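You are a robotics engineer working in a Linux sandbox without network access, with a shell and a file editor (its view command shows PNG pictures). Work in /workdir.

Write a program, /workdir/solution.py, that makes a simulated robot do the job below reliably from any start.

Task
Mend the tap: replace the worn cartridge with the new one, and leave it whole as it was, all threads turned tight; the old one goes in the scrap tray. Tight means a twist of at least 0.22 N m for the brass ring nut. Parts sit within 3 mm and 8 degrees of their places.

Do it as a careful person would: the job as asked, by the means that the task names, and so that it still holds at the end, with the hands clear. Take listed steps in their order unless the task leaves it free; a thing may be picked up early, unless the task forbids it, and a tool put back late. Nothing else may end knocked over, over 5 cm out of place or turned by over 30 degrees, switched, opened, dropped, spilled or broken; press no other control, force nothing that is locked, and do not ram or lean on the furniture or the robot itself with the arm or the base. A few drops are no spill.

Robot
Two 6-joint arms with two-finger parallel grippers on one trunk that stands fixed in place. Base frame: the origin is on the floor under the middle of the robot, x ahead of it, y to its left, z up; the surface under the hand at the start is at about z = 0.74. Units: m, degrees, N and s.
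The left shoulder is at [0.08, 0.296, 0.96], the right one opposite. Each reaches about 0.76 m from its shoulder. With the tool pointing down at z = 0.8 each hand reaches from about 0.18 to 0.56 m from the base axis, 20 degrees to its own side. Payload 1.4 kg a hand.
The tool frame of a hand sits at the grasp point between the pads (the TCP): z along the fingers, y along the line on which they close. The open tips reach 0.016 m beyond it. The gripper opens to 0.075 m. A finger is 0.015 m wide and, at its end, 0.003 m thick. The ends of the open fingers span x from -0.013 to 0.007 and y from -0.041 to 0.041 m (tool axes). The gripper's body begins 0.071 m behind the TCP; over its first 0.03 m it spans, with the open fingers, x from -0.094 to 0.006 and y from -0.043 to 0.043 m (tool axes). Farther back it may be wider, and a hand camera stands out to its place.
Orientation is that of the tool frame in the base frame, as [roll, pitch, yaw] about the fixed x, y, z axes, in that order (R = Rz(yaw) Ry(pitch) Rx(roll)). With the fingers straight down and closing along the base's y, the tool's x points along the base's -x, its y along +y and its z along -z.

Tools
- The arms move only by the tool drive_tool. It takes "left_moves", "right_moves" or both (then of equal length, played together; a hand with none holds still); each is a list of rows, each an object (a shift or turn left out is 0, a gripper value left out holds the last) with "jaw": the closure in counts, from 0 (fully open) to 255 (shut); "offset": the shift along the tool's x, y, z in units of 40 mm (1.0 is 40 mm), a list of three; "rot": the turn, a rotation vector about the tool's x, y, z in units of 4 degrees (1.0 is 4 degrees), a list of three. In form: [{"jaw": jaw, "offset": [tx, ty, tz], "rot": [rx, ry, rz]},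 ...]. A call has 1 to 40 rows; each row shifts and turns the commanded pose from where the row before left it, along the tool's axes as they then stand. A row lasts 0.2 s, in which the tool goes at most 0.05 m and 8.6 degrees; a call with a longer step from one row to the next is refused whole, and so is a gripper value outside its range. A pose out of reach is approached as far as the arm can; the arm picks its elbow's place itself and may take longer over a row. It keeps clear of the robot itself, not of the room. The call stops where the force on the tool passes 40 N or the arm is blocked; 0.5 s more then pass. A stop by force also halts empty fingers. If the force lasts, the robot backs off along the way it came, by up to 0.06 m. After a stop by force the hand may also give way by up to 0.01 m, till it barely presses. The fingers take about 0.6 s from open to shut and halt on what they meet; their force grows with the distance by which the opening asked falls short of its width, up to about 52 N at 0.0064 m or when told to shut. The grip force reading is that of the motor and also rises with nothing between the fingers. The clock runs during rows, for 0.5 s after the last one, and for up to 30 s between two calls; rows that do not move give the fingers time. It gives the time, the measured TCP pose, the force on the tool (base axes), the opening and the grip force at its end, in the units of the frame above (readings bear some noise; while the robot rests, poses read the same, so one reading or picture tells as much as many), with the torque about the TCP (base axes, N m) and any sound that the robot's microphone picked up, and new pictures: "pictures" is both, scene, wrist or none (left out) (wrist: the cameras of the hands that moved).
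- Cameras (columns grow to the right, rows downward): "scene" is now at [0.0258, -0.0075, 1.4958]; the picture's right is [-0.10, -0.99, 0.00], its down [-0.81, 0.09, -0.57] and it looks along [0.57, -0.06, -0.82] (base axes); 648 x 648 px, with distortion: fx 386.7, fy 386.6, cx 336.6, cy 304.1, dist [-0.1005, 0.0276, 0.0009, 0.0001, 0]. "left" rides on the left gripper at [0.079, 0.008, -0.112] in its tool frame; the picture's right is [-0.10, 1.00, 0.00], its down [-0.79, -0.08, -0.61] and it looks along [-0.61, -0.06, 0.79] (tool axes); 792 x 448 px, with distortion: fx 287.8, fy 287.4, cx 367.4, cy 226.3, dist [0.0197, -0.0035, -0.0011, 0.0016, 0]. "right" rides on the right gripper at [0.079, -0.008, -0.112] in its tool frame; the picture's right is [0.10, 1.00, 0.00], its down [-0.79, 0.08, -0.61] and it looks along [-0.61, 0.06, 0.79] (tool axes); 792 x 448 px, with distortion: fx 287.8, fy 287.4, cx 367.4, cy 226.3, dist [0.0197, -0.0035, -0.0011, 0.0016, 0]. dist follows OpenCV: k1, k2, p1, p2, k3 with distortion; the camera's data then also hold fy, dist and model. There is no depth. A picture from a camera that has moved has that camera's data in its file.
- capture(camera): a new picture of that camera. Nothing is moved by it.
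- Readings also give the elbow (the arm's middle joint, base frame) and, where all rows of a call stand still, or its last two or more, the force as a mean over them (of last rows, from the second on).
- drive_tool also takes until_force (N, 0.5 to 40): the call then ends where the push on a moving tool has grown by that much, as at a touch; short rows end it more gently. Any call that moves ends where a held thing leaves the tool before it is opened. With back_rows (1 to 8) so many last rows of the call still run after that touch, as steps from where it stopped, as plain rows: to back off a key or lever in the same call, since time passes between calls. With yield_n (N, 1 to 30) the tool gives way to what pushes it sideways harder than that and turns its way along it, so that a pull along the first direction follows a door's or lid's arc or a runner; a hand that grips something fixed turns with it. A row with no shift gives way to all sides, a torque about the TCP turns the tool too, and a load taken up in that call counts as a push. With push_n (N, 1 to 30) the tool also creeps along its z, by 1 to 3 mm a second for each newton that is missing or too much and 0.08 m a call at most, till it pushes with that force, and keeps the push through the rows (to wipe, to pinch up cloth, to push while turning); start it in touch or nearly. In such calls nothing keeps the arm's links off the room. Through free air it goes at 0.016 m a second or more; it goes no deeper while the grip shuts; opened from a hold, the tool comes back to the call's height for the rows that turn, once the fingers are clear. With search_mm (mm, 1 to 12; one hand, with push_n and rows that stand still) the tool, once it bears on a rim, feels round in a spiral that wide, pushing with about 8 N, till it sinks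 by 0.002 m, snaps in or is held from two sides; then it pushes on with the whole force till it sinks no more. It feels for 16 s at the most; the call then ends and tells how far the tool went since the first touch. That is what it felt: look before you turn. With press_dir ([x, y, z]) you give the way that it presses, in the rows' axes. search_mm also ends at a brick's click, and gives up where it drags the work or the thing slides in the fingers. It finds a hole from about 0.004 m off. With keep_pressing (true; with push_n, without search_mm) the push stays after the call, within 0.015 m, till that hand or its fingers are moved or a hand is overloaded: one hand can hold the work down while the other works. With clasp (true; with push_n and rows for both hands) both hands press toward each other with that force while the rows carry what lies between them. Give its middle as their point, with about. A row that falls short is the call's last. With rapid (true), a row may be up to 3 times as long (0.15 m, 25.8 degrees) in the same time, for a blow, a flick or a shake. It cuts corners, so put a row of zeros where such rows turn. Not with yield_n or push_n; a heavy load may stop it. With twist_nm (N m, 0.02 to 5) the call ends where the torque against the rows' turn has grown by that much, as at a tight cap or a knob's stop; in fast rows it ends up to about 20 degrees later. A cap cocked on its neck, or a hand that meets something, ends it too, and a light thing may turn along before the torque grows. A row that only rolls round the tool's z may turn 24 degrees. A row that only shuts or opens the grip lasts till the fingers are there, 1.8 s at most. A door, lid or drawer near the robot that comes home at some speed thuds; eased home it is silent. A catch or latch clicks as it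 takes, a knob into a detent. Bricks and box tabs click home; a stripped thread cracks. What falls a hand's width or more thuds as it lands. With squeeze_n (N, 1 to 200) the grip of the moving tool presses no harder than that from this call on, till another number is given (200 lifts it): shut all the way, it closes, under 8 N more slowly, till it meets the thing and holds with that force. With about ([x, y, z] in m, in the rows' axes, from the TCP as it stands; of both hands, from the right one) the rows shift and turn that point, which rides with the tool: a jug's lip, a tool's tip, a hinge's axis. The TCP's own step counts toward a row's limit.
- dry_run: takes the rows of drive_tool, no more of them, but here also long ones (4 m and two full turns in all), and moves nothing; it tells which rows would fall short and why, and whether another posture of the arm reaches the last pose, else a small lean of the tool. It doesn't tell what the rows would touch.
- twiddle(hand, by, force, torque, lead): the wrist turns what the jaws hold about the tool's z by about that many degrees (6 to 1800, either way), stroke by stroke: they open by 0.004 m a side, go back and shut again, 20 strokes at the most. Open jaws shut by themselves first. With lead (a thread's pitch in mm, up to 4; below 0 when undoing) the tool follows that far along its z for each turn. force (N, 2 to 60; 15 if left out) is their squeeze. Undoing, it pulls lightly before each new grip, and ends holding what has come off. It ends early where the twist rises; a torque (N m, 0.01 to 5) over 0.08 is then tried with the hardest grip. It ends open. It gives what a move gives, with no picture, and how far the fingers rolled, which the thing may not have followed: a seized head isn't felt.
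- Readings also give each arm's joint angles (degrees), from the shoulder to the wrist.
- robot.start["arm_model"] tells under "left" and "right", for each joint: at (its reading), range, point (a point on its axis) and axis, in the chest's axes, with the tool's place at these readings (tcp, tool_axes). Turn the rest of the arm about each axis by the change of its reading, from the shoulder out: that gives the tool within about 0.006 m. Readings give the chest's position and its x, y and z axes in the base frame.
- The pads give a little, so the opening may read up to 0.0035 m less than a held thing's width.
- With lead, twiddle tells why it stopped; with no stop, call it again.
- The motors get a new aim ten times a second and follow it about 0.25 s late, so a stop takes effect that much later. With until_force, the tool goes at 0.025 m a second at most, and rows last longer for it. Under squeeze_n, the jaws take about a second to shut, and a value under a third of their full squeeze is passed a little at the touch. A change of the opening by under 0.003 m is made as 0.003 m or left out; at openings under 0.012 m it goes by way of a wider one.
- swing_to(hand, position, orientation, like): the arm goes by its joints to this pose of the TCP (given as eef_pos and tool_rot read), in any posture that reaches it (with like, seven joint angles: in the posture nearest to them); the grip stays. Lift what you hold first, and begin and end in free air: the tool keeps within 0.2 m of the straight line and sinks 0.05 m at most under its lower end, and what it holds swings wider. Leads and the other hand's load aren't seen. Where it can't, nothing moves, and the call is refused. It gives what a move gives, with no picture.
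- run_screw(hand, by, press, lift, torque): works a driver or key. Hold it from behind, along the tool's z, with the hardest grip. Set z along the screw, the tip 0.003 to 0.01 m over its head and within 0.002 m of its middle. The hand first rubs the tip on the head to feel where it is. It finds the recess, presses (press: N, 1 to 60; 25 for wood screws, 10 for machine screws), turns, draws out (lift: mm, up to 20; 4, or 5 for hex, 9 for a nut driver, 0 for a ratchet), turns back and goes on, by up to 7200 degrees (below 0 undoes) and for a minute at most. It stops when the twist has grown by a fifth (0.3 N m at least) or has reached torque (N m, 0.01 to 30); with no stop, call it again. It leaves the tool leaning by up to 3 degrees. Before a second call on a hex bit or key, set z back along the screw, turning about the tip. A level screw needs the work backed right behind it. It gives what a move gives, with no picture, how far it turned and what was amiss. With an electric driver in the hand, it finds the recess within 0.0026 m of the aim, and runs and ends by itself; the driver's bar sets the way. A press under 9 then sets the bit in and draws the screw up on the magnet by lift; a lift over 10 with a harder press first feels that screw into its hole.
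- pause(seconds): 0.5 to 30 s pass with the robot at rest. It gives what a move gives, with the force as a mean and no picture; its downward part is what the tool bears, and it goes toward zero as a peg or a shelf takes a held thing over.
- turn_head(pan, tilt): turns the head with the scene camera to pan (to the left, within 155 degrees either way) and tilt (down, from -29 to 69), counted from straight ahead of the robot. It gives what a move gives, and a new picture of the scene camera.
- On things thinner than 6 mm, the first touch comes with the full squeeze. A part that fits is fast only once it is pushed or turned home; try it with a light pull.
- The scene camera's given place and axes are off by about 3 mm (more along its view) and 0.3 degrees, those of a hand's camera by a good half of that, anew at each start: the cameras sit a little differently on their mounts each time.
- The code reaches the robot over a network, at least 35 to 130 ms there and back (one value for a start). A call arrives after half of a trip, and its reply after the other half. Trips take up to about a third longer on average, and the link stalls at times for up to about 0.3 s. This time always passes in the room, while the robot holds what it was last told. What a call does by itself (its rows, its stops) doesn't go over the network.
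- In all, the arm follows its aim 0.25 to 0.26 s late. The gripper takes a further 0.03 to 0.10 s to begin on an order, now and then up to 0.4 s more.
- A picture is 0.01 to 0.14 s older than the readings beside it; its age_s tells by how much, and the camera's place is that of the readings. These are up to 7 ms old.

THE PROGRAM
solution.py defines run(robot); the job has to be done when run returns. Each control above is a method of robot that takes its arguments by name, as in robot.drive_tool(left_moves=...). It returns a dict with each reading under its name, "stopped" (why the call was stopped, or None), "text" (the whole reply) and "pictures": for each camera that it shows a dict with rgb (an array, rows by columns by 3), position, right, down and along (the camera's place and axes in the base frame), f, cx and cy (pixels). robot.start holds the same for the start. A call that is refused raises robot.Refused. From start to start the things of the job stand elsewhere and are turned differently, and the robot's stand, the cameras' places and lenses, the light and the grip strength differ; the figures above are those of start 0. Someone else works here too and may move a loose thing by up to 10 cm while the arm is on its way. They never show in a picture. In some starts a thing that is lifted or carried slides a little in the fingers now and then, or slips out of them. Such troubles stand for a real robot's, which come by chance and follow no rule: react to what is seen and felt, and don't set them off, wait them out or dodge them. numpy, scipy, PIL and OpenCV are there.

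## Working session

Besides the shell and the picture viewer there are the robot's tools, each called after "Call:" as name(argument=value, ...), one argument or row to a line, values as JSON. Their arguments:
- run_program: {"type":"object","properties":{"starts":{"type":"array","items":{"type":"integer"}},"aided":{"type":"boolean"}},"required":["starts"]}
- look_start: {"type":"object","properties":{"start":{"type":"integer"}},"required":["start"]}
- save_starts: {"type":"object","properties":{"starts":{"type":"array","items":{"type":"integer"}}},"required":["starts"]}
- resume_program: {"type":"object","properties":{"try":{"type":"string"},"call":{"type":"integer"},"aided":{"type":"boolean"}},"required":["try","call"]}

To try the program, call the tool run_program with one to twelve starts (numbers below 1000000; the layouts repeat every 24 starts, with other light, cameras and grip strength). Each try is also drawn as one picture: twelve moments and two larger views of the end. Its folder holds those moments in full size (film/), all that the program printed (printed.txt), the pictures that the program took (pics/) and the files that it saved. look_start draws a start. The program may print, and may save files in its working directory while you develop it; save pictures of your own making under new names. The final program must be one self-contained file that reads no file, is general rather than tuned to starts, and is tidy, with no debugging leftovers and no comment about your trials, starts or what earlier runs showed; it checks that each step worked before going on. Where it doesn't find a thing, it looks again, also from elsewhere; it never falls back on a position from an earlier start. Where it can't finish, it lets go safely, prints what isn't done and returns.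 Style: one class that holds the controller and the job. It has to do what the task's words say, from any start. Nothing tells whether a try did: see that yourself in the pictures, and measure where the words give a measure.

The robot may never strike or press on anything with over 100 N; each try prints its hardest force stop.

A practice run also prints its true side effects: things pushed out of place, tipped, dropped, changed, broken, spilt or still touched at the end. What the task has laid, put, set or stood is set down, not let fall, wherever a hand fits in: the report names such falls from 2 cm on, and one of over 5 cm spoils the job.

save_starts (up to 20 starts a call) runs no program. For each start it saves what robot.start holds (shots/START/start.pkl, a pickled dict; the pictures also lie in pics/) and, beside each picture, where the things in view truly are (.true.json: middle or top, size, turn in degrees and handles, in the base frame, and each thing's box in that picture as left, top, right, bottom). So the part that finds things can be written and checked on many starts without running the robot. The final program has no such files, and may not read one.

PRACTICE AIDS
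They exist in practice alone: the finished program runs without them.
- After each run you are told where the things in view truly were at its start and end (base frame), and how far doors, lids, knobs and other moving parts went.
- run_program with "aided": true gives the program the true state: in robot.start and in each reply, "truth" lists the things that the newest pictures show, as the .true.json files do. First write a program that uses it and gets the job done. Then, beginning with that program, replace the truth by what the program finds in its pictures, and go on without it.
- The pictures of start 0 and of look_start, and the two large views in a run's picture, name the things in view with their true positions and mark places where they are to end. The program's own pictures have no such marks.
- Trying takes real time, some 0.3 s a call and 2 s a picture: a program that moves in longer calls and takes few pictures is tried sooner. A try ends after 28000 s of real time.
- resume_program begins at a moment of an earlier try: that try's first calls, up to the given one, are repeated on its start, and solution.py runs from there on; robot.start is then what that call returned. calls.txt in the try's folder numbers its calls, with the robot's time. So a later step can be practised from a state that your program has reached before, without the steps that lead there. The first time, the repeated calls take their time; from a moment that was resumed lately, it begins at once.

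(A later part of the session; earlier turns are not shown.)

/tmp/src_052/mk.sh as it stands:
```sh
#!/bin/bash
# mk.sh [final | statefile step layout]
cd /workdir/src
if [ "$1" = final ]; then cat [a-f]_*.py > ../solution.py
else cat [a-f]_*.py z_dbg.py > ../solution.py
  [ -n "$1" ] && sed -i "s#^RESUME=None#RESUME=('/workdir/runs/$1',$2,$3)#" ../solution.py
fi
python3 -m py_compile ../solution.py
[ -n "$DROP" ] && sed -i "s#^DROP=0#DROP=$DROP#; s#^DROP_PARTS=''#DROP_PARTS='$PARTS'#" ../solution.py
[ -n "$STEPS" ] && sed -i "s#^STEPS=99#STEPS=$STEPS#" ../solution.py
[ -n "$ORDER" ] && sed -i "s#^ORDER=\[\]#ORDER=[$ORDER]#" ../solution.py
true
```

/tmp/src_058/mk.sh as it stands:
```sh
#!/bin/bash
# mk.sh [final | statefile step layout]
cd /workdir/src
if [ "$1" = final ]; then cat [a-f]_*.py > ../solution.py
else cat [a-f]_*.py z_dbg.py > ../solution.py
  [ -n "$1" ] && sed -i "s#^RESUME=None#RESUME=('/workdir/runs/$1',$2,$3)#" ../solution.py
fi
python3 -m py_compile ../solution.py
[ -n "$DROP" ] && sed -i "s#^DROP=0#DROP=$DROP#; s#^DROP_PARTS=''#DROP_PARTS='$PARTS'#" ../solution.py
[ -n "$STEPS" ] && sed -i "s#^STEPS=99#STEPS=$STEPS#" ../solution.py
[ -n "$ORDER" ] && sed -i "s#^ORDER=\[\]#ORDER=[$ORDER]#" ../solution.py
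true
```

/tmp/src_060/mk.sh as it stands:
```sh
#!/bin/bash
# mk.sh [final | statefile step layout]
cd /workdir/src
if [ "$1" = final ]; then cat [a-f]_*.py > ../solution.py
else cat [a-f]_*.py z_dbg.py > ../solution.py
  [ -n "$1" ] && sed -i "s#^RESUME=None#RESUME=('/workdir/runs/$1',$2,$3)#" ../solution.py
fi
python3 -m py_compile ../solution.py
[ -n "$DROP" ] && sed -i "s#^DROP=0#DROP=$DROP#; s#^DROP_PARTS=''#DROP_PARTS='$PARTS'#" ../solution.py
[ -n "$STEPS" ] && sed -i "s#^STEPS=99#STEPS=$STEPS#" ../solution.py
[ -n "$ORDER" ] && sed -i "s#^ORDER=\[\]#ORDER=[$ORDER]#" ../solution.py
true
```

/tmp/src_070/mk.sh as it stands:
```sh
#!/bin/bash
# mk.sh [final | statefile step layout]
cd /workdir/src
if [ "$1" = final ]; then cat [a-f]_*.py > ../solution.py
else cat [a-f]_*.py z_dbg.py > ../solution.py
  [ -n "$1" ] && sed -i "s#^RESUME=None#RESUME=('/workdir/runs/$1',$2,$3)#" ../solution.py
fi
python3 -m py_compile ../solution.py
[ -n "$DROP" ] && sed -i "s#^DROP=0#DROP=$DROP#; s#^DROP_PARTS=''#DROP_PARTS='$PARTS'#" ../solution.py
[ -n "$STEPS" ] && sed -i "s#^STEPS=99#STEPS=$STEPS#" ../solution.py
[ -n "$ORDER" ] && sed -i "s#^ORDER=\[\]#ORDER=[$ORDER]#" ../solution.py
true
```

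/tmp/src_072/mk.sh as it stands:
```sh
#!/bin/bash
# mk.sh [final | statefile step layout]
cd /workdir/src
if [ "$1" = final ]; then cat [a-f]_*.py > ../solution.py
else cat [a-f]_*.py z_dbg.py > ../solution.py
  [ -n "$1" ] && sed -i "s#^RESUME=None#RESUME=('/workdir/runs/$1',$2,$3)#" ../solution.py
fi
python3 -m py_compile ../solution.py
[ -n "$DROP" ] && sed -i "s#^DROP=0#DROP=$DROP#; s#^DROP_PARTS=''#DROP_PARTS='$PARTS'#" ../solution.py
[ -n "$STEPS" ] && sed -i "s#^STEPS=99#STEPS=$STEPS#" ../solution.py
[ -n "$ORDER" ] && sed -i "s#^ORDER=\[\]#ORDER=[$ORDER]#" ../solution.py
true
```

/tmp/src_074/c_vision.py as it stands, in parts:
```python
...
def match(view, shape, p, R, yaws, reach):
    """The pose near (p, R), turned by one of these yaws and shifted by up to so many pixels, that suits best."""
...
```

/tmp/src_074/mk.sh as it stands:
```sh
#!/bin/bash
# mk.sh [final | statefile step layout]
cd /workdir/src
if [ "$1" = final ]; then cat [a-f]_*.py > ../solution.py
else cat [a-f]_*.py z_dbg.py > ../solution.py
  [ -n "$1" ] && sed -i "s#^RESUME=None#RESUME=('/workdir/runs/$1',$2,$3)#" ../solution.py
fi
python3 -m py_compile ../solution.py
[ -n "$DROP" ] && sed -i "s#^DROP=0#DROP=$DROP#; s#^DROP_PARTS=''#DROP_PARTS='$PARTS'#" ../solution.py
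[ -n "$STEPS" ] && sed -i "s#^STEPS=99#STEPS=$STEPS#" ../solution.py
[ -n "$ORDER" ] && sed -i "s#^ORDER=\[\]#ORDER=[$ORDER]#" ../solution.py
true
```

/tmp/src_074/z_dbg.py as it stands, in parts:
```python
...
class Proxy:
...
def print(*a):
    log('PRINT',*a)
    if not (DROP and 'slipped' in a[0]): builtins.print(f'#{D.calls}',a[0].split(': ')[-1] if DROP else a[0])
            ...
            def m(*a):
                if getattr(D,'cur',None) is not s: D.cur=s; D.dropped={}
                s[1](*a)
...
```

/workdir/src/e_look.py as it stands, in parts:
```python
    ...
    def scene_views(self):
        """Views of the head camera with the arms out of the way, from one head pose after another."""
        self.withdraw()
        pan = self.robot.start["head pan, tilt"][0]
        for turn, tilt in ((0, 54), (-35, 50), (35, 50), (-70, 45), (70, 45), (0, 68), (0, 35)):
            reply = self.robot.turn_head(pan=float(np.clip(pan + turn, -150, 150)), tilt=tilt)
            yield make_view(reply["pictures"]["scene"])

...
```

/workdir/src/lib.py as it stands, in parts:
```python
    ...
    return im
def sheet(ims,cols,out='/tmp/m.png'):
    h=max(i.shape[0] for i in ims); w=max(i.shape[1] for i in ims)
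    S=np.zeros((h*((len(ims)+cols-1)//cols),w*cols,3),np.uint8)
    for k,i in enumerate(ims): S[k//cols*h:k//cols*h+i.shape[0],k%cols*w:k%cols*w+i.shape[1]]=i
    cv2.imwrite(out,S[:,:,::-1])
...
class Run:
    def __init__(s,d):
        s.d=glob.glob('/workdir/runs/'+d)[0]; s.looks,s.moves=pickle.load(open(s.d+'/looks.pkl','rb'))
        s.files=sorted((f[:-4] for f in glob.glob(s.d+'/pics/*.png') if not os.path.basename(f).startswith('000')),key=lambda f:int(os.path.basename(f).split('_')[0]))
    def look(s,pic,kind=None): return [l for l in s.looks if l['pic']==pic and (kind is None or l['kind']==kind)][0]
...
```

```bash
cd /workdir; cat src/z_dbg.py | sed -n 1,158p; ls runs | tail -80 | tr '\n' ' '
```

```text
# ======== development wrapper ========
import pickle, time, traceback, os, builtins, copy
np.set_printoptions(precision=1, suppress=True, linewidth=220)
_log = open('log.txt', 'w')
def log(*a):
    s=' '.join(map(str,a))
    import re
    s=re.sub(r' +',' ',s).replace('[ ','[').replace(' ]',']')
    _log.write('  '*D.depth+s+'\n'); _log.flush()
D = Record(depth=0, calls=0, t=0, truth=[], pics=0, looks=[], job=None, fits=[], moves=[])
DROP=0
DROP_PARTS=''
import random
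random.seed(os.urandom(8))
def inject(k):
    for arm in D.job.arms:
        rows=k.get(arm.name+'_moves')
        if not rows: continue
        if not arm.part or arm.part.where!='hand': D.fuse=None if not any(a.part for a in D.job.arms) else getattr(D,'fuse',None); continue
        if getattr(D,'fuse',None) is None:
            D.dropped=getattr(D,'dropped',{})
            ok=(not DROP_PARTS or arm.part.name in DROP_PARTS) and arm.part.name not in D.dropped and random.random()<DROP
            D.fuse=random.randrange(2,22) if ok else 1e9
        if D.fuse>=len(rows) or len(k)>1 or any('jaw' in r for r in rows): D.fuse-=len(rows); continue
        i=max(D.fuse,0); D.fuse=1e9
        rows[i]=dict(rows[i],jaw=int(255*(1-(arm.opening+0.003)/0.075)))
        del rows[min(i+3,36):]
        rows+=[{},{},{'jaw':255},{}]
        D.dropped[arm.part.name]=1; D.injected=True
        log('INJECT',arm.part.name,i,len(rows),(D.job.held_pose(arm)[0]-D.job.tap.p)*1e3)
class Pk(pickle.Pickler):
    def reducer_override(s,o): return (type(None),()) if getattr(o,'__name__','').startswith('shows_') else NotImplemented
def dump(o,f): Pk(f).dump(o)
class Proxy:
    def __init__(s, r): s.r=r; s.start=r.start
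    def __getattr__(s, n):
        f=getattr(s.r,n)
        if not callable(f) or isinstance(f,type): return f
        def g(**k):
            if n=='drive_tool' and DROP and D.job: inject(k)
            o=f(**k)
            if getattr(D,'injected',0): D.injected=False; o['stopped']='injected'
            pass; D.calls+=1; D.t=o.get('time_s',D.t)
            if o.get('pictures'): D.truth=o.get('truth',[]); D.pics+=1
            ex=[l for l in o['text'].split('\n') if l and not l.startswith(('time_s','left_','right_','chest','head','taken')) and 'stops so far' not in l and 'joints allow' not in l]
            if ex: log('!!',D.calls,[e[:150] for e in ex])
            if 'left the tool' in o['text']: log('SLIP',D.calls,[o[k] for k in ('left_eef_pos','right_eef_pos')])
            return o
        return g
TN={'lever':'tap lever','dome':'chrome dome','ring nut':'brass ring nut','worn cartridge':'worn cartridge','new cartridge':'new cartridge','scrap tray':'scrap tray','tap':'chrome dome'}
def truth(item):
    L=[t for t in D.truth if t['name']==TN.get(item.name) and 'centre' in t]
    if not L: return None
    t=L[0]; p=np.array(t['centre']); yaw=t['yaw']; p[2]=t['foot_top_z'][0]
    if item.name=='lever': p=p-spin(Z,yaw)@[0.0325,0,0]
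    if 'cartridge' in item.name: yaw-=90; p=p-spin(Z,yaw)@[0.001,0,0]
    if item.name=='tap': p[2]=TABLE
    return p,yaw,t.get('tilt')
def cmp(item,p,R):
    t=truth(item)
    if t is None: return ''
    off=getattr(D,'off',np.zeros(3))
    return f'ERR {(p-off-t[0])*1e3} yaw {wrap(bearing(R[:,0])-t[1]) if item.period else 0:.1f} tilt {np.degrees(np.arccos(min(R[2,2],1))):.1f}/{t[2]}'
def state(job,arm):
    p,R=job.tool(arm); o=job.tap.p if job.tap.p is not None else 0
    lead=np.degrees(job.jacobian(arm).T@-arm.wrench/STIFFNESS)
    return f'#{D.calls} t{D.t} {arm.name[0]} p{(p-o)*1e3} h{job.heading(arm):.0f} tl{-np.degrees(np.arcsin(R[2,0])):.1f},{np.degrees(np.arcsin(R[2,1])):.1f} w{arm.opening*1e3:.1f} F{arm.wrench[:3]} Tz{arm.wrench[5]:.2f} lead{arm.aim-arm.motor}'
def nm(a): return a.name if isinstance(a,Record) and hasattr(a,'name') else (f'{a:.3g}' if isinstance(a,float) else '' if isinstance(a,(np.ndarray,Record)) or callable(a) or isinstance(a,list) else str(a))
_fit=fit
def fit(*a,**k):
    r=_fit(*a,**k); D.fits.append(r); return r
def hook(name,enter):
    f=getattr(TapMender,name)
    def g(self,*a,**k):
        head=name+'('+','.join(x for x in map(nm,a) if x)+')'
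        if name in ('take_off','scrap','put_on','recover') and D.depth==0:
            dump(({k:v for k,v in self.__dict__.items() if k!='robot' and not callable(v)},getattr(D,'off',0)),open(f'state_{D.calls}.pkl','wb'))
        if enter: log('>',head,f'#{D.calls} t{D.t}'); D.depth+=1
        arm=next((x for x in a if isinstance(x,Record) and hasattr(x,'aim')),self.main)
        if name.startswith('sight_') and name not in ('sight_spout','sight_cocked'):
            D.fits=[]; item=a[1] if name=='sight_thing' else None
            if name=='sight_thing' and (len(a)<5 or a[4] is None): arm=None
            D.looks.append(dict(kind=name,pic=D.pics,arm=copy.deepcopy(arm),item=copy.deepcopy(item),tap=copy.deepcopy(self.tap),truth=D.truth,args=a[2:4] if item else None,off=getattr(D,'off',0)))
        try: r=f(self,*a,**k)
        finally:
            if enter: D.depth-=1
        fs=[(x.hits,round(float(x.share),2)) for x in D.fits]
        if name=='sight_tap': log(head,'pic',D.pics,r,fs,'x',D.fits[-1].x*[1e3,1e3,1e3,1,1,1],'p',(self.tool(arm)[0]-self.tap.p)*1e3, *(['off',arm.errors[OFFSETS],'t',arm.errors[SHIFT]*1e3,'m',arm.errors[MOUNT]*[1e3,1e3,1e3,1,1,1]] if D.pics%10==0 or D.pics<6 else []))
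        elif name=='sight_thing':
            it=a[1]
            if it.name=='tap' and r and truth(it): D.off=it.p-truth(it)[0]
            log(head,'pic',D.pics,r,fs,*([(it.p-self.tap.p)*1e3,f'{it.yaw:.0f}'+(' LYING%d'%[s.get('lying') is it.lying for s in it.stances].index(True) if it.lying else ''),cmp(it,it.p,spin(Z,it.yaw))] if r else []))
        elif name=='sight_held':
            D.held=arm if r else None
            log(head,'pic',D.pics,r,fs,'hold',arm.hold[0]*1e3,'x',D.fits[-1].x*[1e3,1e3,1e3,1,1,1],cmp(arm.part,*self.held_pose(arm)))
        elif name=='look':
            if arm.part: log(' held at',(self.held_pose(arm)[0]-self.tap.p)*1e3,cmp(arm.part,*self.held_pose(arm)))
        elif not enter: log(head,'' if r is None else f'{r*1e3:.1f} {fs}' if name=='height_over_seat' else r,state(self,arm))
        return r
    setattr(TapMender,name,g)
for n in ('take_off','scrap','put_on','pick','park','offer','align','set_down','find','calibrate','recover','press_on_top','retrieve','stand_up','regrip','unperch','shove'): hook(n,True)
for n in ('travel','settle','sink','push','grasp','release','wind','rise','sight_tap','sight_thing','sight_held','look','is_bare','tighten','wiggle','height_over_seat','strays','sight_cocked'): hook(n,False)
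_send=TapMender.send
def send(self,arm,aims,*a,**k):
    q0=arm.motor; n=len(aims)
    aim0=arm.aim
    try: _send(self,arm,aims,*a,**k)
    except self.robot.Refused: log('REFUSED',arm.name,arm.q,aim0,'\n',np.array(aims),traceback.format_stack(limit=7)); raise
    finally: D.moves.append((D.calls,arm.name,q0,arm.motor,arm.aim,arm.wrench,n,bool(arm.stopped),arm.part.name if arm.part else None))
TapMender.send=send
_follow=TapMender.follow
def follow(self,arm,path,*a,**k):
    if 'opening' in k and arm.part: log(' carry zmax %.0f'%((self.tool(arm,np.array(path))[0][:,2].max()-TABLE)*1e3), 'room %.0f'%(1e3*self.clearance(self.hand_points(arm,arm.opening),*self.tool(arm,np.array(path))).min()))
    _follow(self,arm,path,*a,**k)
    if k.get('free') is False and D.depth and arm.part and arm.part.lying: log(' follow',state(self,arm))
TapMender.follow=follow
def print(*a):
    log('PRINT',*a)
    if not (DROP and 'slipped' in a[0]): builtins.print(f'#{D.calls}',a[0].split(': ')[-1] if DROP else a[0])
RESUME=None
STEPS=99
ORDER=[]
def run(robot):
    if RESUME:
        job=TapMender.__new__(TapMender); job.__dict__,D.off=pickle.load(open(RESUME[0],'rb')); job.robot=Proxy(robot); D.calls=int(RESUME[0].split('_')[-1][:-4])
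        job.robot.start=dict(pickle.load(open('/workdir/shots/%d/start.pkl'%RESUME[2],'rb')))
        fresh=TapMender(job.robot)
        for k,v in fresh.__dict__.items(): job.__dict__.setdefault(k,v)
        for a,b in zip([job.tap,job.tray,job.platform,*job.parts],[fresh.tap,fresh.tray,fresh.platform,*fresh.parts]):
            ks=[s.get('lying') is a.lying for s in a.stances].index(True) if getattr(a,'lying',None) and hasattr(a,'stances') else 0
            vars(b).update(b.stances[ks]); a.__dict__.update({k:v for k,v in b.__dict__.items() if k not in ('p','yaw','where','once_lost')}); vars(a).setdefault('once_lost',False)
        job.tap.shape.append(solid(tubes(SPOUT, SPOUT_RADIUS + 2 * MM)[0] / MM, layer=2))
        if job.bare is None:
            import glob,json
            dd=os.path.dirname(RESUME[0]); f=sorted(glob.glob(dd+'/pics/*scene.png'))[1][:-4]; pic=json.load(open(f+'.json')); pic['rgb']=cv2.imread(f+'.png')[:,:,::-1].copy()
            j=TapMender.__new__(TapMender); j.__dict__=pickle.load(open(dd+'/state_9.pkl','rb'))[0]
            for a in j.arms: a.motor=HOME*[a.side,1,1,1,1,1]
            j.platform=fresh.platform; f2=TapMender(job.robot)
            for a,b in zip([j.tap,j.tray,*j.parts],[f2.tap,f2.tray,*f2.parts]): a.bulk=b.bulk
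            j.map_table(make_view(pic)); job.grid,job.bare=j.grid,j.bare
        steps=job.steps; job.steps=lambda: steps()[2+RESUME[1]:][:STEPS]
        D.job=job
        if len(RESUME)>3: job.attempt('recovering',job.recover)
    else: job=TapMender(Proxy(robot))
    D.job=job
    if ORDER:
        all_steps=job.steps
        def mk(s):
            def m(*a):
                if getattr(D,'cur',None) is not s: D.cur=s; D.dropped={}
                s[1](*a)
            return (s[0],m,*s[2:])
        job.steps=lambda: all_steps()[:2]+[mk(list(all_steps()[2+k])) for k in ORDER]+all_steps()[-1:]
    try: job.mend()
    except Exception: log(traceback.format_exc()); print('FAILED',traceback.format_exc()[-300:])
    dump((D.looks,D.moves),open('looks.pkl','wb'))
058_start66 059_start108 059_start109 059_start110 059_start111 059_start112 059_start113 059_start114 059_start115 059_start116 059_start117 059_start118 059_start119 060_start120 060_start121 060_start122 060_start123 060_start124 060_start125 060_start126 060_start127 061_start120 062_start120 063_start120 064_start121 065_start124 066_start125 067_start126 068_start122 069_start122 070_start125 071_start128 071_start129 071_start130 071_start131 071_start132 071_start133 071_start134 071_start135 071_start136 071_start137 071_start138 071_start139 072_start140 072_start141 072_start142 072_start143 072_start144 072_start145 072_start146 072_start147 072_start148 072_start149 072_start150 072_start151 073_start146 074_start152 074_start153 074_start154 074_start155 074_start156 074_start157 074_start158 074_start159 074_start160 074_start161 074_start162 074_start163 075_start164 075_start165 075_start166 075_start167 075_start168 075_start169 075_start170 075_start171 075_start172 075_start173 075_start174 075_start175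 
```

```bash
cd /workdir; cat runs/075_start164/calls.txt | awk '{printf "%s:%s:%s ", $1,$2,substr($4,1,3)}' | fold -w 200 | tail -22; ls runs/075_start164/pics | tail -70 | tr '\n' ' '
```

```text
:185.2:cap 115:186.9:dri 116:193.3:dri 117:194.5:dri 118:195.2:dri 119:197.2:dri 120:197.3:cap 121:201.3:dri 122:201.4:cap 123:202.8:dri 124:203.6:dri 125:204.3:dri 126:205.1:dri 127:205.9:dri 128:206
.6:dri 129:207.4:dri 130:208.3:dri 131:209.3:dri 132:210.9:dri 133:214.0:dri 134:214.0:cap 135:215.4:dri 136:216.2:dri 137:216.9:dri 138:217.0:cap 139:217.8:dri 140:218.6:dri 141:218.6:cap 142:220.2:d
ri 143:220.3:cap 144:221.5:dri 145:222.7:dri 146:223.8:dri 147:224.6:dri 148:225.4:dri 149:225.4:cap 150:228.1:dri 151:228.1:cap 152:229.8:dri 153:230.6:dri 154:231.4:dri 155:232.1:dri 156:232.9:dri 1
57:233.7:dri 158:234.4:dri 159:235.2:dri 160:235.9:dri 161:236.7:dri 162:237.6:dri 163:239.2:dri 164:239.3:cap 165:239.7:cap 166:242.4:dri 167:242.4:cap 168:243.7:dri 169:243.8:cap 170:245.2:dri 171:2
45.9:dri 172:246.7:dri 173:247.4:dri 174:248.2:dri 175:248.3:cap 176:249.1:dri 177:249.8:dri 178:250.6:dri 179:251.3:dri 180:252.1:dri 181:253.3:dri 182:254.8:dri 183:254.9:cap 184:259.8:dri 185:259.8
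:cap 186:261.2:dri 187:262.0:dri 188:262.8:dri 189:263.7:dri 190:264.6:dri 191:265.3:dri 192:266.1:dri 193:266.8:dri 194:267.6:dri 195:268.6:dri 196:270.1:dri 197:275.8:dri 198:275.8:cap 199:277.6:dri
 200:278.4:dri 201:278.4:cap 202:279.6:dri 203:280.4:dri 204:281.3:dri 205:281.3:cap 206:282.1:dri 207:282.9:dri 208:284.2:dri 209:285.8:dri 210:285.9:cap 211:289.3:dri 212:289.4:cap 213:290.2:dri 214
:291.0:dri 215:291.7:dri 216:292.5:dri 217:293.2:dri 218:294.0:dri 219:294.1:cap 220:294.9:dri 221:295.6:dri 222:296.4:dri 223:297.2:dri 224:297.2:cap 225:298.1:dri 226:298.8:dri 227:299.6:dri 228:299
.6:cap 229:300.5:dri 230:301.2:dri 231:302.0:dri 232:302.8:dri 233:303.5:dri 234:304.3:dri 235:305.1:dri 236:305.8:dri 237:306.6:dri 238:307.9:dri 239:309.1:dri 240:310.3:dri 241:311.4:dri 242:312.6:d
ri 243:313.6:dri 244:314.9:dri 245:315.0:cap 246:316.4:dri 247:320.7:dri 248:320.8:cap 249:322.1:dri 250:322.2:cap 251:323.2:dri 252:323.3:cap 253:325.0:dri 254:326.5:dri 255:326.6:cap 256:332.6:dri 2
57:332.6:cap 258:333.4:dri 259:334.2:dri 260:335.2:dri 261:335.9:dri 262:336.7:dri 263:337.4:dri 264:337.5:cap 265:338.3:dri 266:339.1:dri 267:339.8:dri 268:340.6:dri 269:341.5:dri 270:346.8:dri 271:3
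47.6:dri 272:348.4:dri 273:349.1:dri 274:358.7:dri 275:359.8:dri 276:361.0:dri 277:361.8:dri 278:362.7:dri 279:368.9:dri 280:369.0:cap 281:369.8:dri 282:370.5:dri 283:372.2:dri 284:378.6:dri 285:379.3
:dri 286:380.3:dri 287:386.5:dri 288:386.5:cap 289:387.4:dri 290:388.7:dri 291:398.8:dri 292:399.6:dri 293:400.5:dri 294:406.9:dri 295:407.0:cap 296:408.2:dri 297:416.5:dri 298:417.3:dri 299:418.3:dri
 300:424.6:dri 301:424.7:cap 302:426.4:dri 303:439.0:dri 304:441.5:dri 305:442.3:dri 306:443.2:dri 307:449.4:dri 308:449.5:cap 309:450.3:dri 310:451.2:dri 311:451.9:dri 312:453.1:dri 313:466.2:dri 314
:467.4:dri 315:468.6:dri 316:469.7:dri 317:470.9:dri 318:471.8:dri 319:472.7:dri 320:472.8:cap 321:474.4:dri 322:478.4:dri 323:478.5:cap 324:479.8:dri 325:479.8:cap 326:481.0:dri 327:481.1:cap 328:482
.8:dri 329:484.3:dri 330:484.4:cap 331:487.4:dri 332:487.5:cap 333:488.3:dri 334:489.1:dri 335:490.0:dri 336:490.8:dri 337:491.5:dri 338:492.4:dri 339:492.4:cap 340:493.3:dri 341:494.0:dri 342:494.8:d
ri 343:495.5:dri 344:495.6:cap 345:496.4:dri 346:497.2:dri 347:497.9:dri 348:498.7:dri 349:498.7:cap 350:499.6:dri 351:500.4:dri 352:501.2:dri 353:501.9:dri 354:502.0:cap 355:502.8:dri 356:503.6:dri 3
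57:504.3:dri 358:505.1:dri 359:505.9:dri 360:506.7:dri 361:512.4:dri 362:513.1:dri 363:513.9:dri 364:514.7:dri 365:515.4:dri 366:516.2:dri 367:517.0:dri 368:518.1:dri 369:519.3:dri 370:520.4:dri 371:5
21.4:dri 372:523.2:dri 373:524.8:dri 374:527.8:dri 375:527.9:cap 376:529.6:dri 377:529.7:cap 378:531.0:dri 379:531.9:dri 380:532.6:dri 381:532.7:cap 382:533.9:dri 383:535.4:dri 384:535.5:cap 385:539.3
:dri 386:539.4:cap 387:540.2:dri 388:541.0:dri 389:541.7:dri 390:542.5:dri 391:543.2:dri 392:544.0:dri 393:544.1:cap 394:544.9:dri 395:545.7:dri 396:545.7:cap 397:546.5:dri 398:547.3:dri 399:548.1:dri
 400:548.8:dri 401:548.9:cap 402:549.7:dri 403:550.5:dri 404:551.2:dri 405:552.0:dri 406:552.8:dri 407:553.9:dri 408:555.1:dri 409:556.2:dri 410:557.4:dri 411:558.4:dri 412:559.3:dri 413:560.3:dri 414
:566.7:dri 241_left.json 241_left.png 243_left.json 243_left.png 251_left.json 251_left.png 256_left.json 256_left.png 260_left.json 260_left.png 278_left.json 278_left.png 281_left.json 281_left.png 283_left.json 283_left.png 286_left.json 286_left.png 289_left.json 289_left.png 291_left.json 291_left.png 298_left.json 298_left.png 316_left.json 316_left.png 325_left.json 325_left.png 333_left.json 333_left.png 340_left.json 340_left.png 348_left.json 348_left.png 360_left.json 360_left.png 364_left.json 364_left.png 366_left.json 366_left.png 368_left.json 368_left.png 371_left.json 371_left.png 373_left.json 373_left.png 380_left.json 380_left.png 385_left.json 385_left.png 390_left.json 390_left.png 396_left.json 396_left.png 418_left.json 418_left.png 420_left.json 420_left.png 424_left.json 424_left.png 427_left.json 427_left.png 429_left.json 429_left.png 436_left.json 436_left.png 439_left.json 439_left.png 444_left.json 444_left.png 
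```

```bash
cd /workdir; cmp solution.py /tmp/final_074.py && echo same; cat > solution.py <<'EOF'
import numpy as np
def show(tag, r):
    t = [(x['name'], x.get('yaw'), x.get('centre')) for x in r.get('truth', []) if 'nut' in x['name'] and 'centre' in x]
    print(tag, r['time_s'], 'T', r['left_wrist_torque'], 'F', r['left_ft_force'], 'roll', r['left_joint angles'][-1], 'w', r['left_width'], t)
def run(robot):
    show('start', robot.start)
    show('cap', robot.drive_tool(left_moves=[{}], pictures='wrist'))
    for i in range(8):
        show(i, robot.drive_tool(left_moves=[{'rot': [0, 0, 0.3]}, {}, {}], pictures='wrist'))
EOF
grep -h "tighten" runs/071_start1*/log.txt | cut -c1-170 | head -20
```

```text
same
  tighten() True #372 t565.0 l p[2. 0.2 94.6] h-38 tl5.4,-0.2 w46.0 F[-2.7 -1. 1.2] Tz0.49 lead[-0. -0.1 0.1 -0.2 -0.1 4.1]
  tighten() True #308 t451.5 r p[2.9 0.4 95.4] h-29 tl5.3,-0.2 w46.5 F[-6.7 -2.7 0.1] Tz0.49 lead[-0. -0.3 0.5 -0.5 -0.1 5.1]
  tighten() True #379 t511.7 l p[1.1 1.7 95.7] h-41 tl5.4,0.1 w46.6 F[0.2 -1.5 0.9] Tz0.47 lead[-0.1 0.1 -0.1 0. -0.1 5.5]
  tighten() False #328 t462.8 l p[-1.3 0.1 96.] h84 tl4.7,-0.6 w46.4 F[5. 0. -0.5] Tz0.11 lead[0. -0.2 0.2 1.7 -0.3 2.]
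  tighten() False #346 t483.8 l p[-1.7 1.7 96.] h89 tl5.4,-0.4 w45.4 F[4.8 -0.1 -0.3] Tz0.08 lead[0.1 -0.2 0.4 1.4 -0. 2.5]
  tighten() True #370 t526.8 l p[1. 1.5 95.3] h-1 tl4.9,-0.3 w46.1 F[-4.8 -1.2 0.3] Tz0.50 lead[0.1 0. -0. -0. -0.1 4.]
  tighten() True #338 t508.9 l p[1. 2. 94.2] h-43 tl4.5,-0.4 w46.3 F[-1.8 -1.8 -0.1] Tz0.55 lead[0.2 -0.1 0.1 -0.6 -0.1 5.1]
  tighten() True #396 t585.3 l p[0.4 2. 96.5] h-37 tl4.7,-0.4 w45.6 F[1.9 -1.7 0.5] Tz0.49 lead[-0. -0. -0. -0.9 -0.5 4.6]
  tighten() True #362 t517.7 l p[1.4 0. 97.2] h-51 tl5.8,-0.2 w45.2 F[-4.8 0.5 -0.7] Tz0.49 lead[0.1 -0. 0. -0.2 -0.1 3.9]
  tighten() True #358 t511.9 l p[1.6 1.5 95.7] h6 tl5.6,-0.3 w46.4 F[-0.3 -2.3 0.4] Tz0.46 lead[-0. -0.1 0. -0.1 -0.1 3.8]
  tighten() True #424 t606.8 l p[1. 0.5 95.] h-43 tl5.5,-0.1 w46.5 F[0.3 -0.5 -0.1] Tz0.51 lead[0.1 -0. 0.1 -0.1 0.1 4.1]
  tighten() True #299 t454.6 l p[0.8 0.2 96.6] h-50 tl5.3,-0.2 w46.5 F[-0.9 -2. 0.2] Tz0.47 lead[0. 0.1 -0.2 -0. -0.1 4.1]
  tighten() True #337 t499.0 l p[1.6 1.3 95.3] h-42 tl5.4,-0.5 w45.5 F[-0.7 -0.9 -0.1] Tz0.48 lead[0. -0. 0. -0.2 -0.5 4.1]
```

Call:
resume_program(
  try="075_start164",
  call=317,
  aided=true,
)

```text
start 164: the program ran to its end; ended at 481 s after 9 calls; force stops 0; side effects: mt nut is still touched; picture: runs/076_start164/film.png
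truly, at the start (base frame, m): new cartridge middle [0.545, -0.018, 0.773], turned 57.0 degrees; chrome dome middle [0.49, 0.2, 0.832], turned -90.0 degrees; tap lever middle [0.49, 0.168, 0.871], turned -90.0 degrees; scrap tray top [0.301, 0.016, 0.744], turned -97.0 degrees; 60 mm tile wedge middle [0.305, -0.41, 0.746], turned -99.0 degrees; scrap tray middle [0.301, 0.016, 0.755], turned -97.0 degrees
truly, at the end (base frame, m): new cartridge middle [0.488, 0.2, 0.838], turned -91.0 degrees; brass ring nut middle [0.49, 0.2, 0.83], turned 27.0 degrees; tap lever middle [0.446, 0.379, 0.757], turned 10.0 degrees; worn cartridge middle [0.3, 0.016, 0.777], turned -130.0 degrees; scrap tray top [0.301, 0.016, 0.744], turned -97.0 degrees; scrap tray middle [0.301, 0.016, 0.755], turned -97.0 degrees; 60 mm tile wedge middle [0.305, -0.41, 0.746], turned -99.0 degrees; leaflet middle [0.873, 0.018, 0.873], turned -84.0 degrees
start 470.9 T [0.16, -0.28, 0.51] F [0.3, -2.5, 0.9] roll -41.5 w 0.0465 []
cap 471.6 T [0.14, -0.33, 0.5] F [0.3, -0.5, 0.7] roll -41.6 w 0.0465 [('brass ring nut', 30.0, [0.49, 0.2, 0.83])]
0 472.8 T [0.09, -0.34, 0.59] F [-0.5, -0.9, 1.0] roll -42.2 w 0.0465 [('brass ring nut', 30.0, [0.49, 0.2, 0.83])]
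1 474.0 T [0.12, -0.31, 0.63] F [2.1, -2.2, 1.2] roll -43.0 w 0.0465 [('brass ring nut', 29.0, [0.49, 0.2, 0.83])]
2 475.2 T [-0.04, 0.22, 0.73] F [3.9, -2.1, 1.4] roll -44.1 w 0.0465 [('brass ring nut', 28.0, [0.49, 0.2, 0.83])]
3 476.4 T [-0.03, 0.23, 0.74] F [5.3, -3.1, 2.7] roll -45.1 w 0.0465 [('brass ring nut', 27.0, [0.49, 0.2, 0.83])]
4 477.5 T [0.09, -0.21, 0.74] F [1.4, -2.6, 0.8] roll -45.9 w 0.0465 [('brass ring nut', 27.0, [0.49, 0.2, 0.83])]
5 478.7 T [-0.08, 0.08, 0.7] F [4.8, -2.7, 1.2] roll -47.2 w 0.0465 [('brass ring nut', 27.0, [0.49, 0.2, 0.83])]
6 479.9 T [-0.05, -0.13, 0.65] F [5.4, -2.1, 1.6] roll -48.6 w 0.0465 [('brass ring nut', 27.0, [0.49, 0.2, 0.83])]
7 481.0 T [0.03, -0.15, 0.56] F [4.0, -2.6, 1.8] roll -50.3 w 0.0465 [('brass ring nut', 27.0, [0.49, 0.2, 0.83])]
```

```bash
cd /workdir; src/mk.sh final; cmp solution.py /tmp/final_074.py && cmp solution.py runs/075_start175/solution.py && echo "identical to the file that was run"; python3 - <<'EOF'
import glob, json, cv2, numpy as np
taps={153:(0.523,-0.24),156:(0.49,0.3),159:(0.276,0.559),161:(0.49,0.25),167:(0.49,0.25),170:(0.54,0.3),174:(0.49,0.3),175:(0.49,0.35)}
rows=[]
for s in taps:
    d=glob.glob(f'runs/07[45]_start{s}')[0]
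    calls=[l.split() for l in open(d+'/calls.txt') if l[0].isdigit()]
    t=[float(c[1]) for c in calls]
    last=max(i for i in range(1,len(t)) if t[i]-t[i-1]>9.5 and calls[i][3]=='drive_tool')
    ncap=sum(c[3] in('capture','turn_head') for c in calls[:last])
    pics=sorted(glob.glob(d+'/pics/*.png'))
    pics=[p for p in pics if not p.split('/')[-1].startswith('000')]
    a=cv2.imread(pics[ncap]); b=cv2.imread(sorted(glob.glob(d+'/film/*.png'))[-1])
    a=cv2.resize(a[60:400,170:570],(340,290)); b=cv2.resize(b[int(.2*b.shape[0]):int(.75*b.shape[0]),int(.15*b.shape[1]):int(.85*b.shape[1])],(370,290))
    im=np.hstack([a,b]); cv2.putText(im,str(s),(5,22),0,0.8,(0,255,255),2); rows.append(im)
cv2.imwrite('/tmp/m.png',np.vstack([np.hstack(rows[i:i+2]) for i in range(0,8,2)]))
EOF
```

```text
identical to the file that was runTraceback (most recent call last):
  File "<stdin>", line 8, in <module>
ValueError: max() iterable argument is empty
```

View /tmp/m.png

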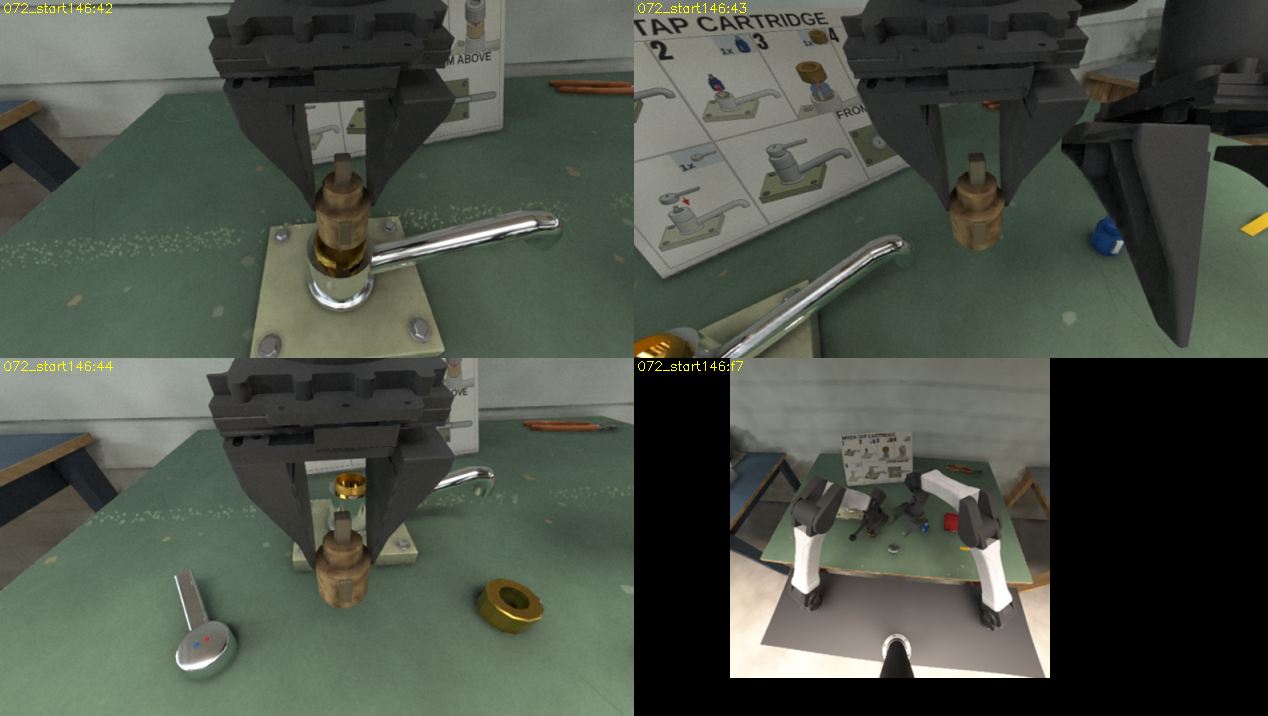

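```bash
cd /workdir; rm -f /tmp/m.png; head -3 runs/074_start153/calls.txt; python3 - <<'EOF'
import glob, json, cv2, numpy as np, re
rows=[]
for s in (153,156,159,161,167,170,174,175):
    d=glob.glob(f'runs/07[45]_start{s}')[0]
    calls=[l.split() for l in open(d+'/calls.txt') if re.match(r'\s*\d+ [\d.]+ s ',l)]
    t=[float(c[1]) for c in calls]
    # the last long stroke followed by short tightening steps
    long_=[i for i in range(1,len(t)) if t[i]-t[i-1]>6.0 and calls[i][3]=='drive_tool' and t[i]<t[-1]-70]
    last=long_[-1]
    ncap=sum(c[3] in('capture','turn_head') for c in calls[:last])
    pics=[p for p in sorted(glob.glob(d+'/pics/*.png')) if not p.split('/')[-1].startswith('000')]
    a=cv2.imread(pics[ncap]); b=cv2.imread(sorted(glob.glob(d+'/film/*.png'))[-1])
    a=cv2.resize(a[60:400,170:570],(340,290)); b=cv2.resize(b[int(.2*b.shape[0]):int(.75*b.shape[0]),int(.15*b.shape[1]):int(.85*b.shape[1])],(370,290))
    im=np.hstack([a,b]); cv2.putText(im,str(s),(5,22),0,0.8,(0,255,255),2); rows.append(im)
cv2.imwrite('/tmp/m.png',np.vstack([np.hstack(rows[i:i+2]) for i in range(0,8,2)]))
EOF
```

```text
1 3.8 s drive_tool
2 7.7 s drive_tool
3 8.9 s turn_head
```

View /tmp/m.png

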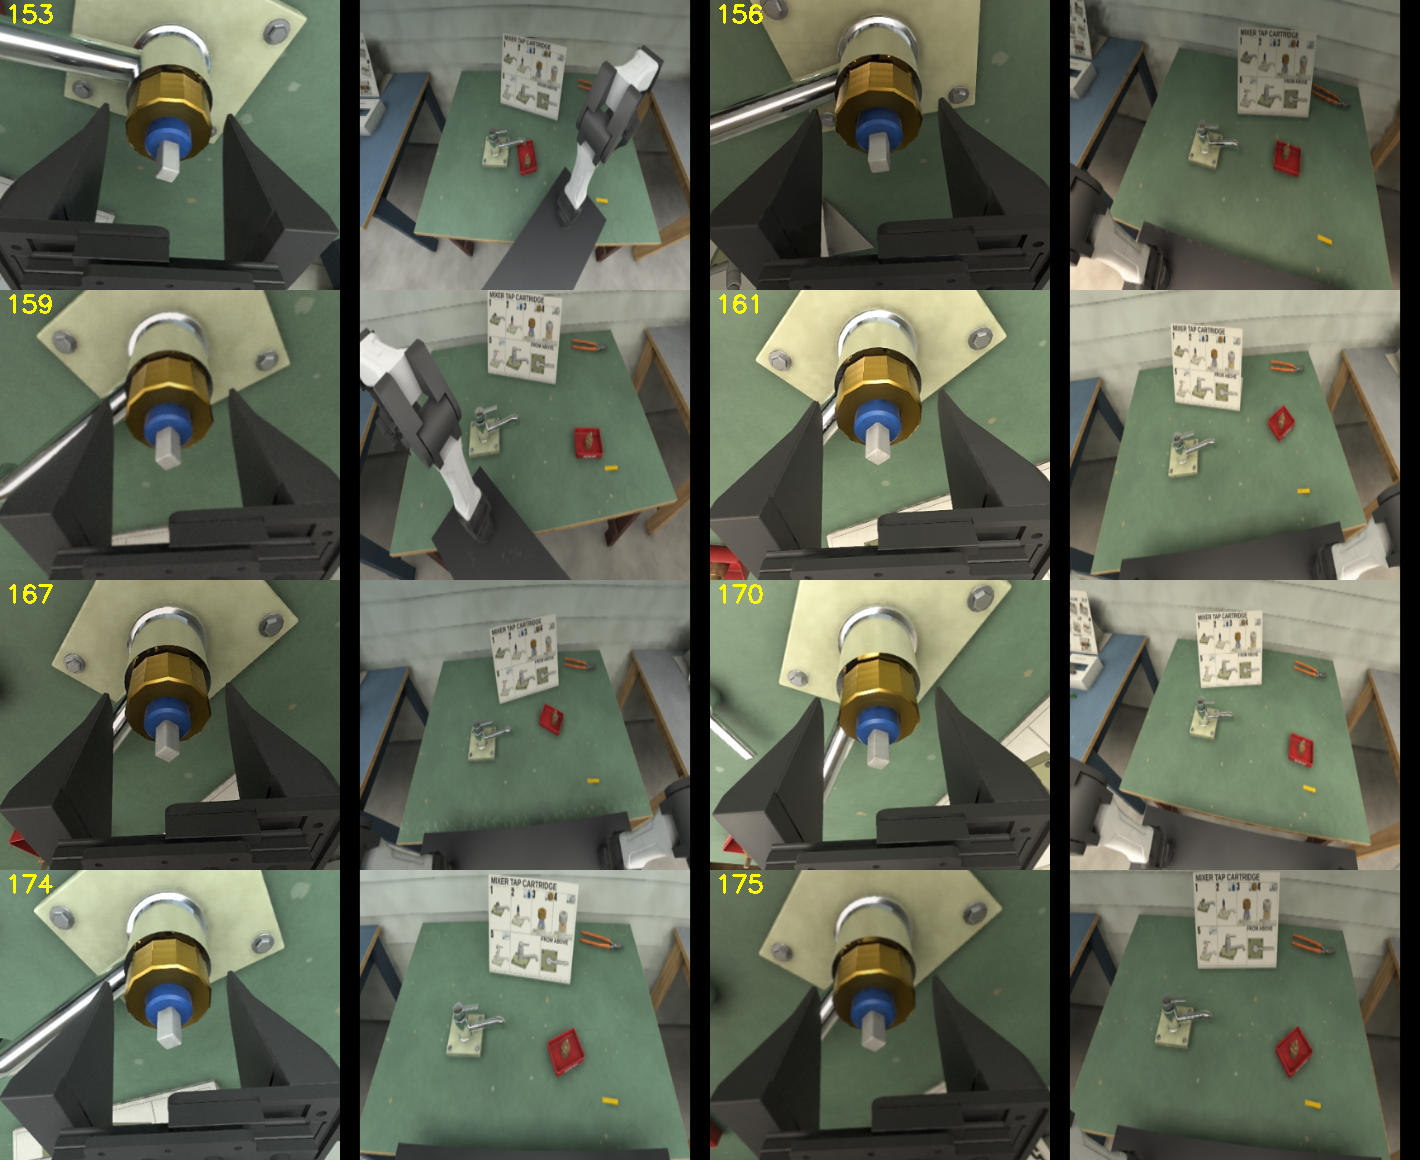

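```bash
cd /workdir; cmp solution.py runs/075_start175/solution.py && cmp solution.py runs/074_start152/solution.py && echo identical; grep -nE "^(import|from|class|def run)" solution.py; grep -niE "open\(|pickle|truth|debug|trial|imwrite|start [0-9]" solution.py
```

```text
identical
7:from types import SimpleNamespace as Record
9:import cv2
10:import numpy as np
11:from scipy import ndimage
12:from scipy.spatial.transform import Rotation
572:class TapMender:
1854:def run(robot):
```

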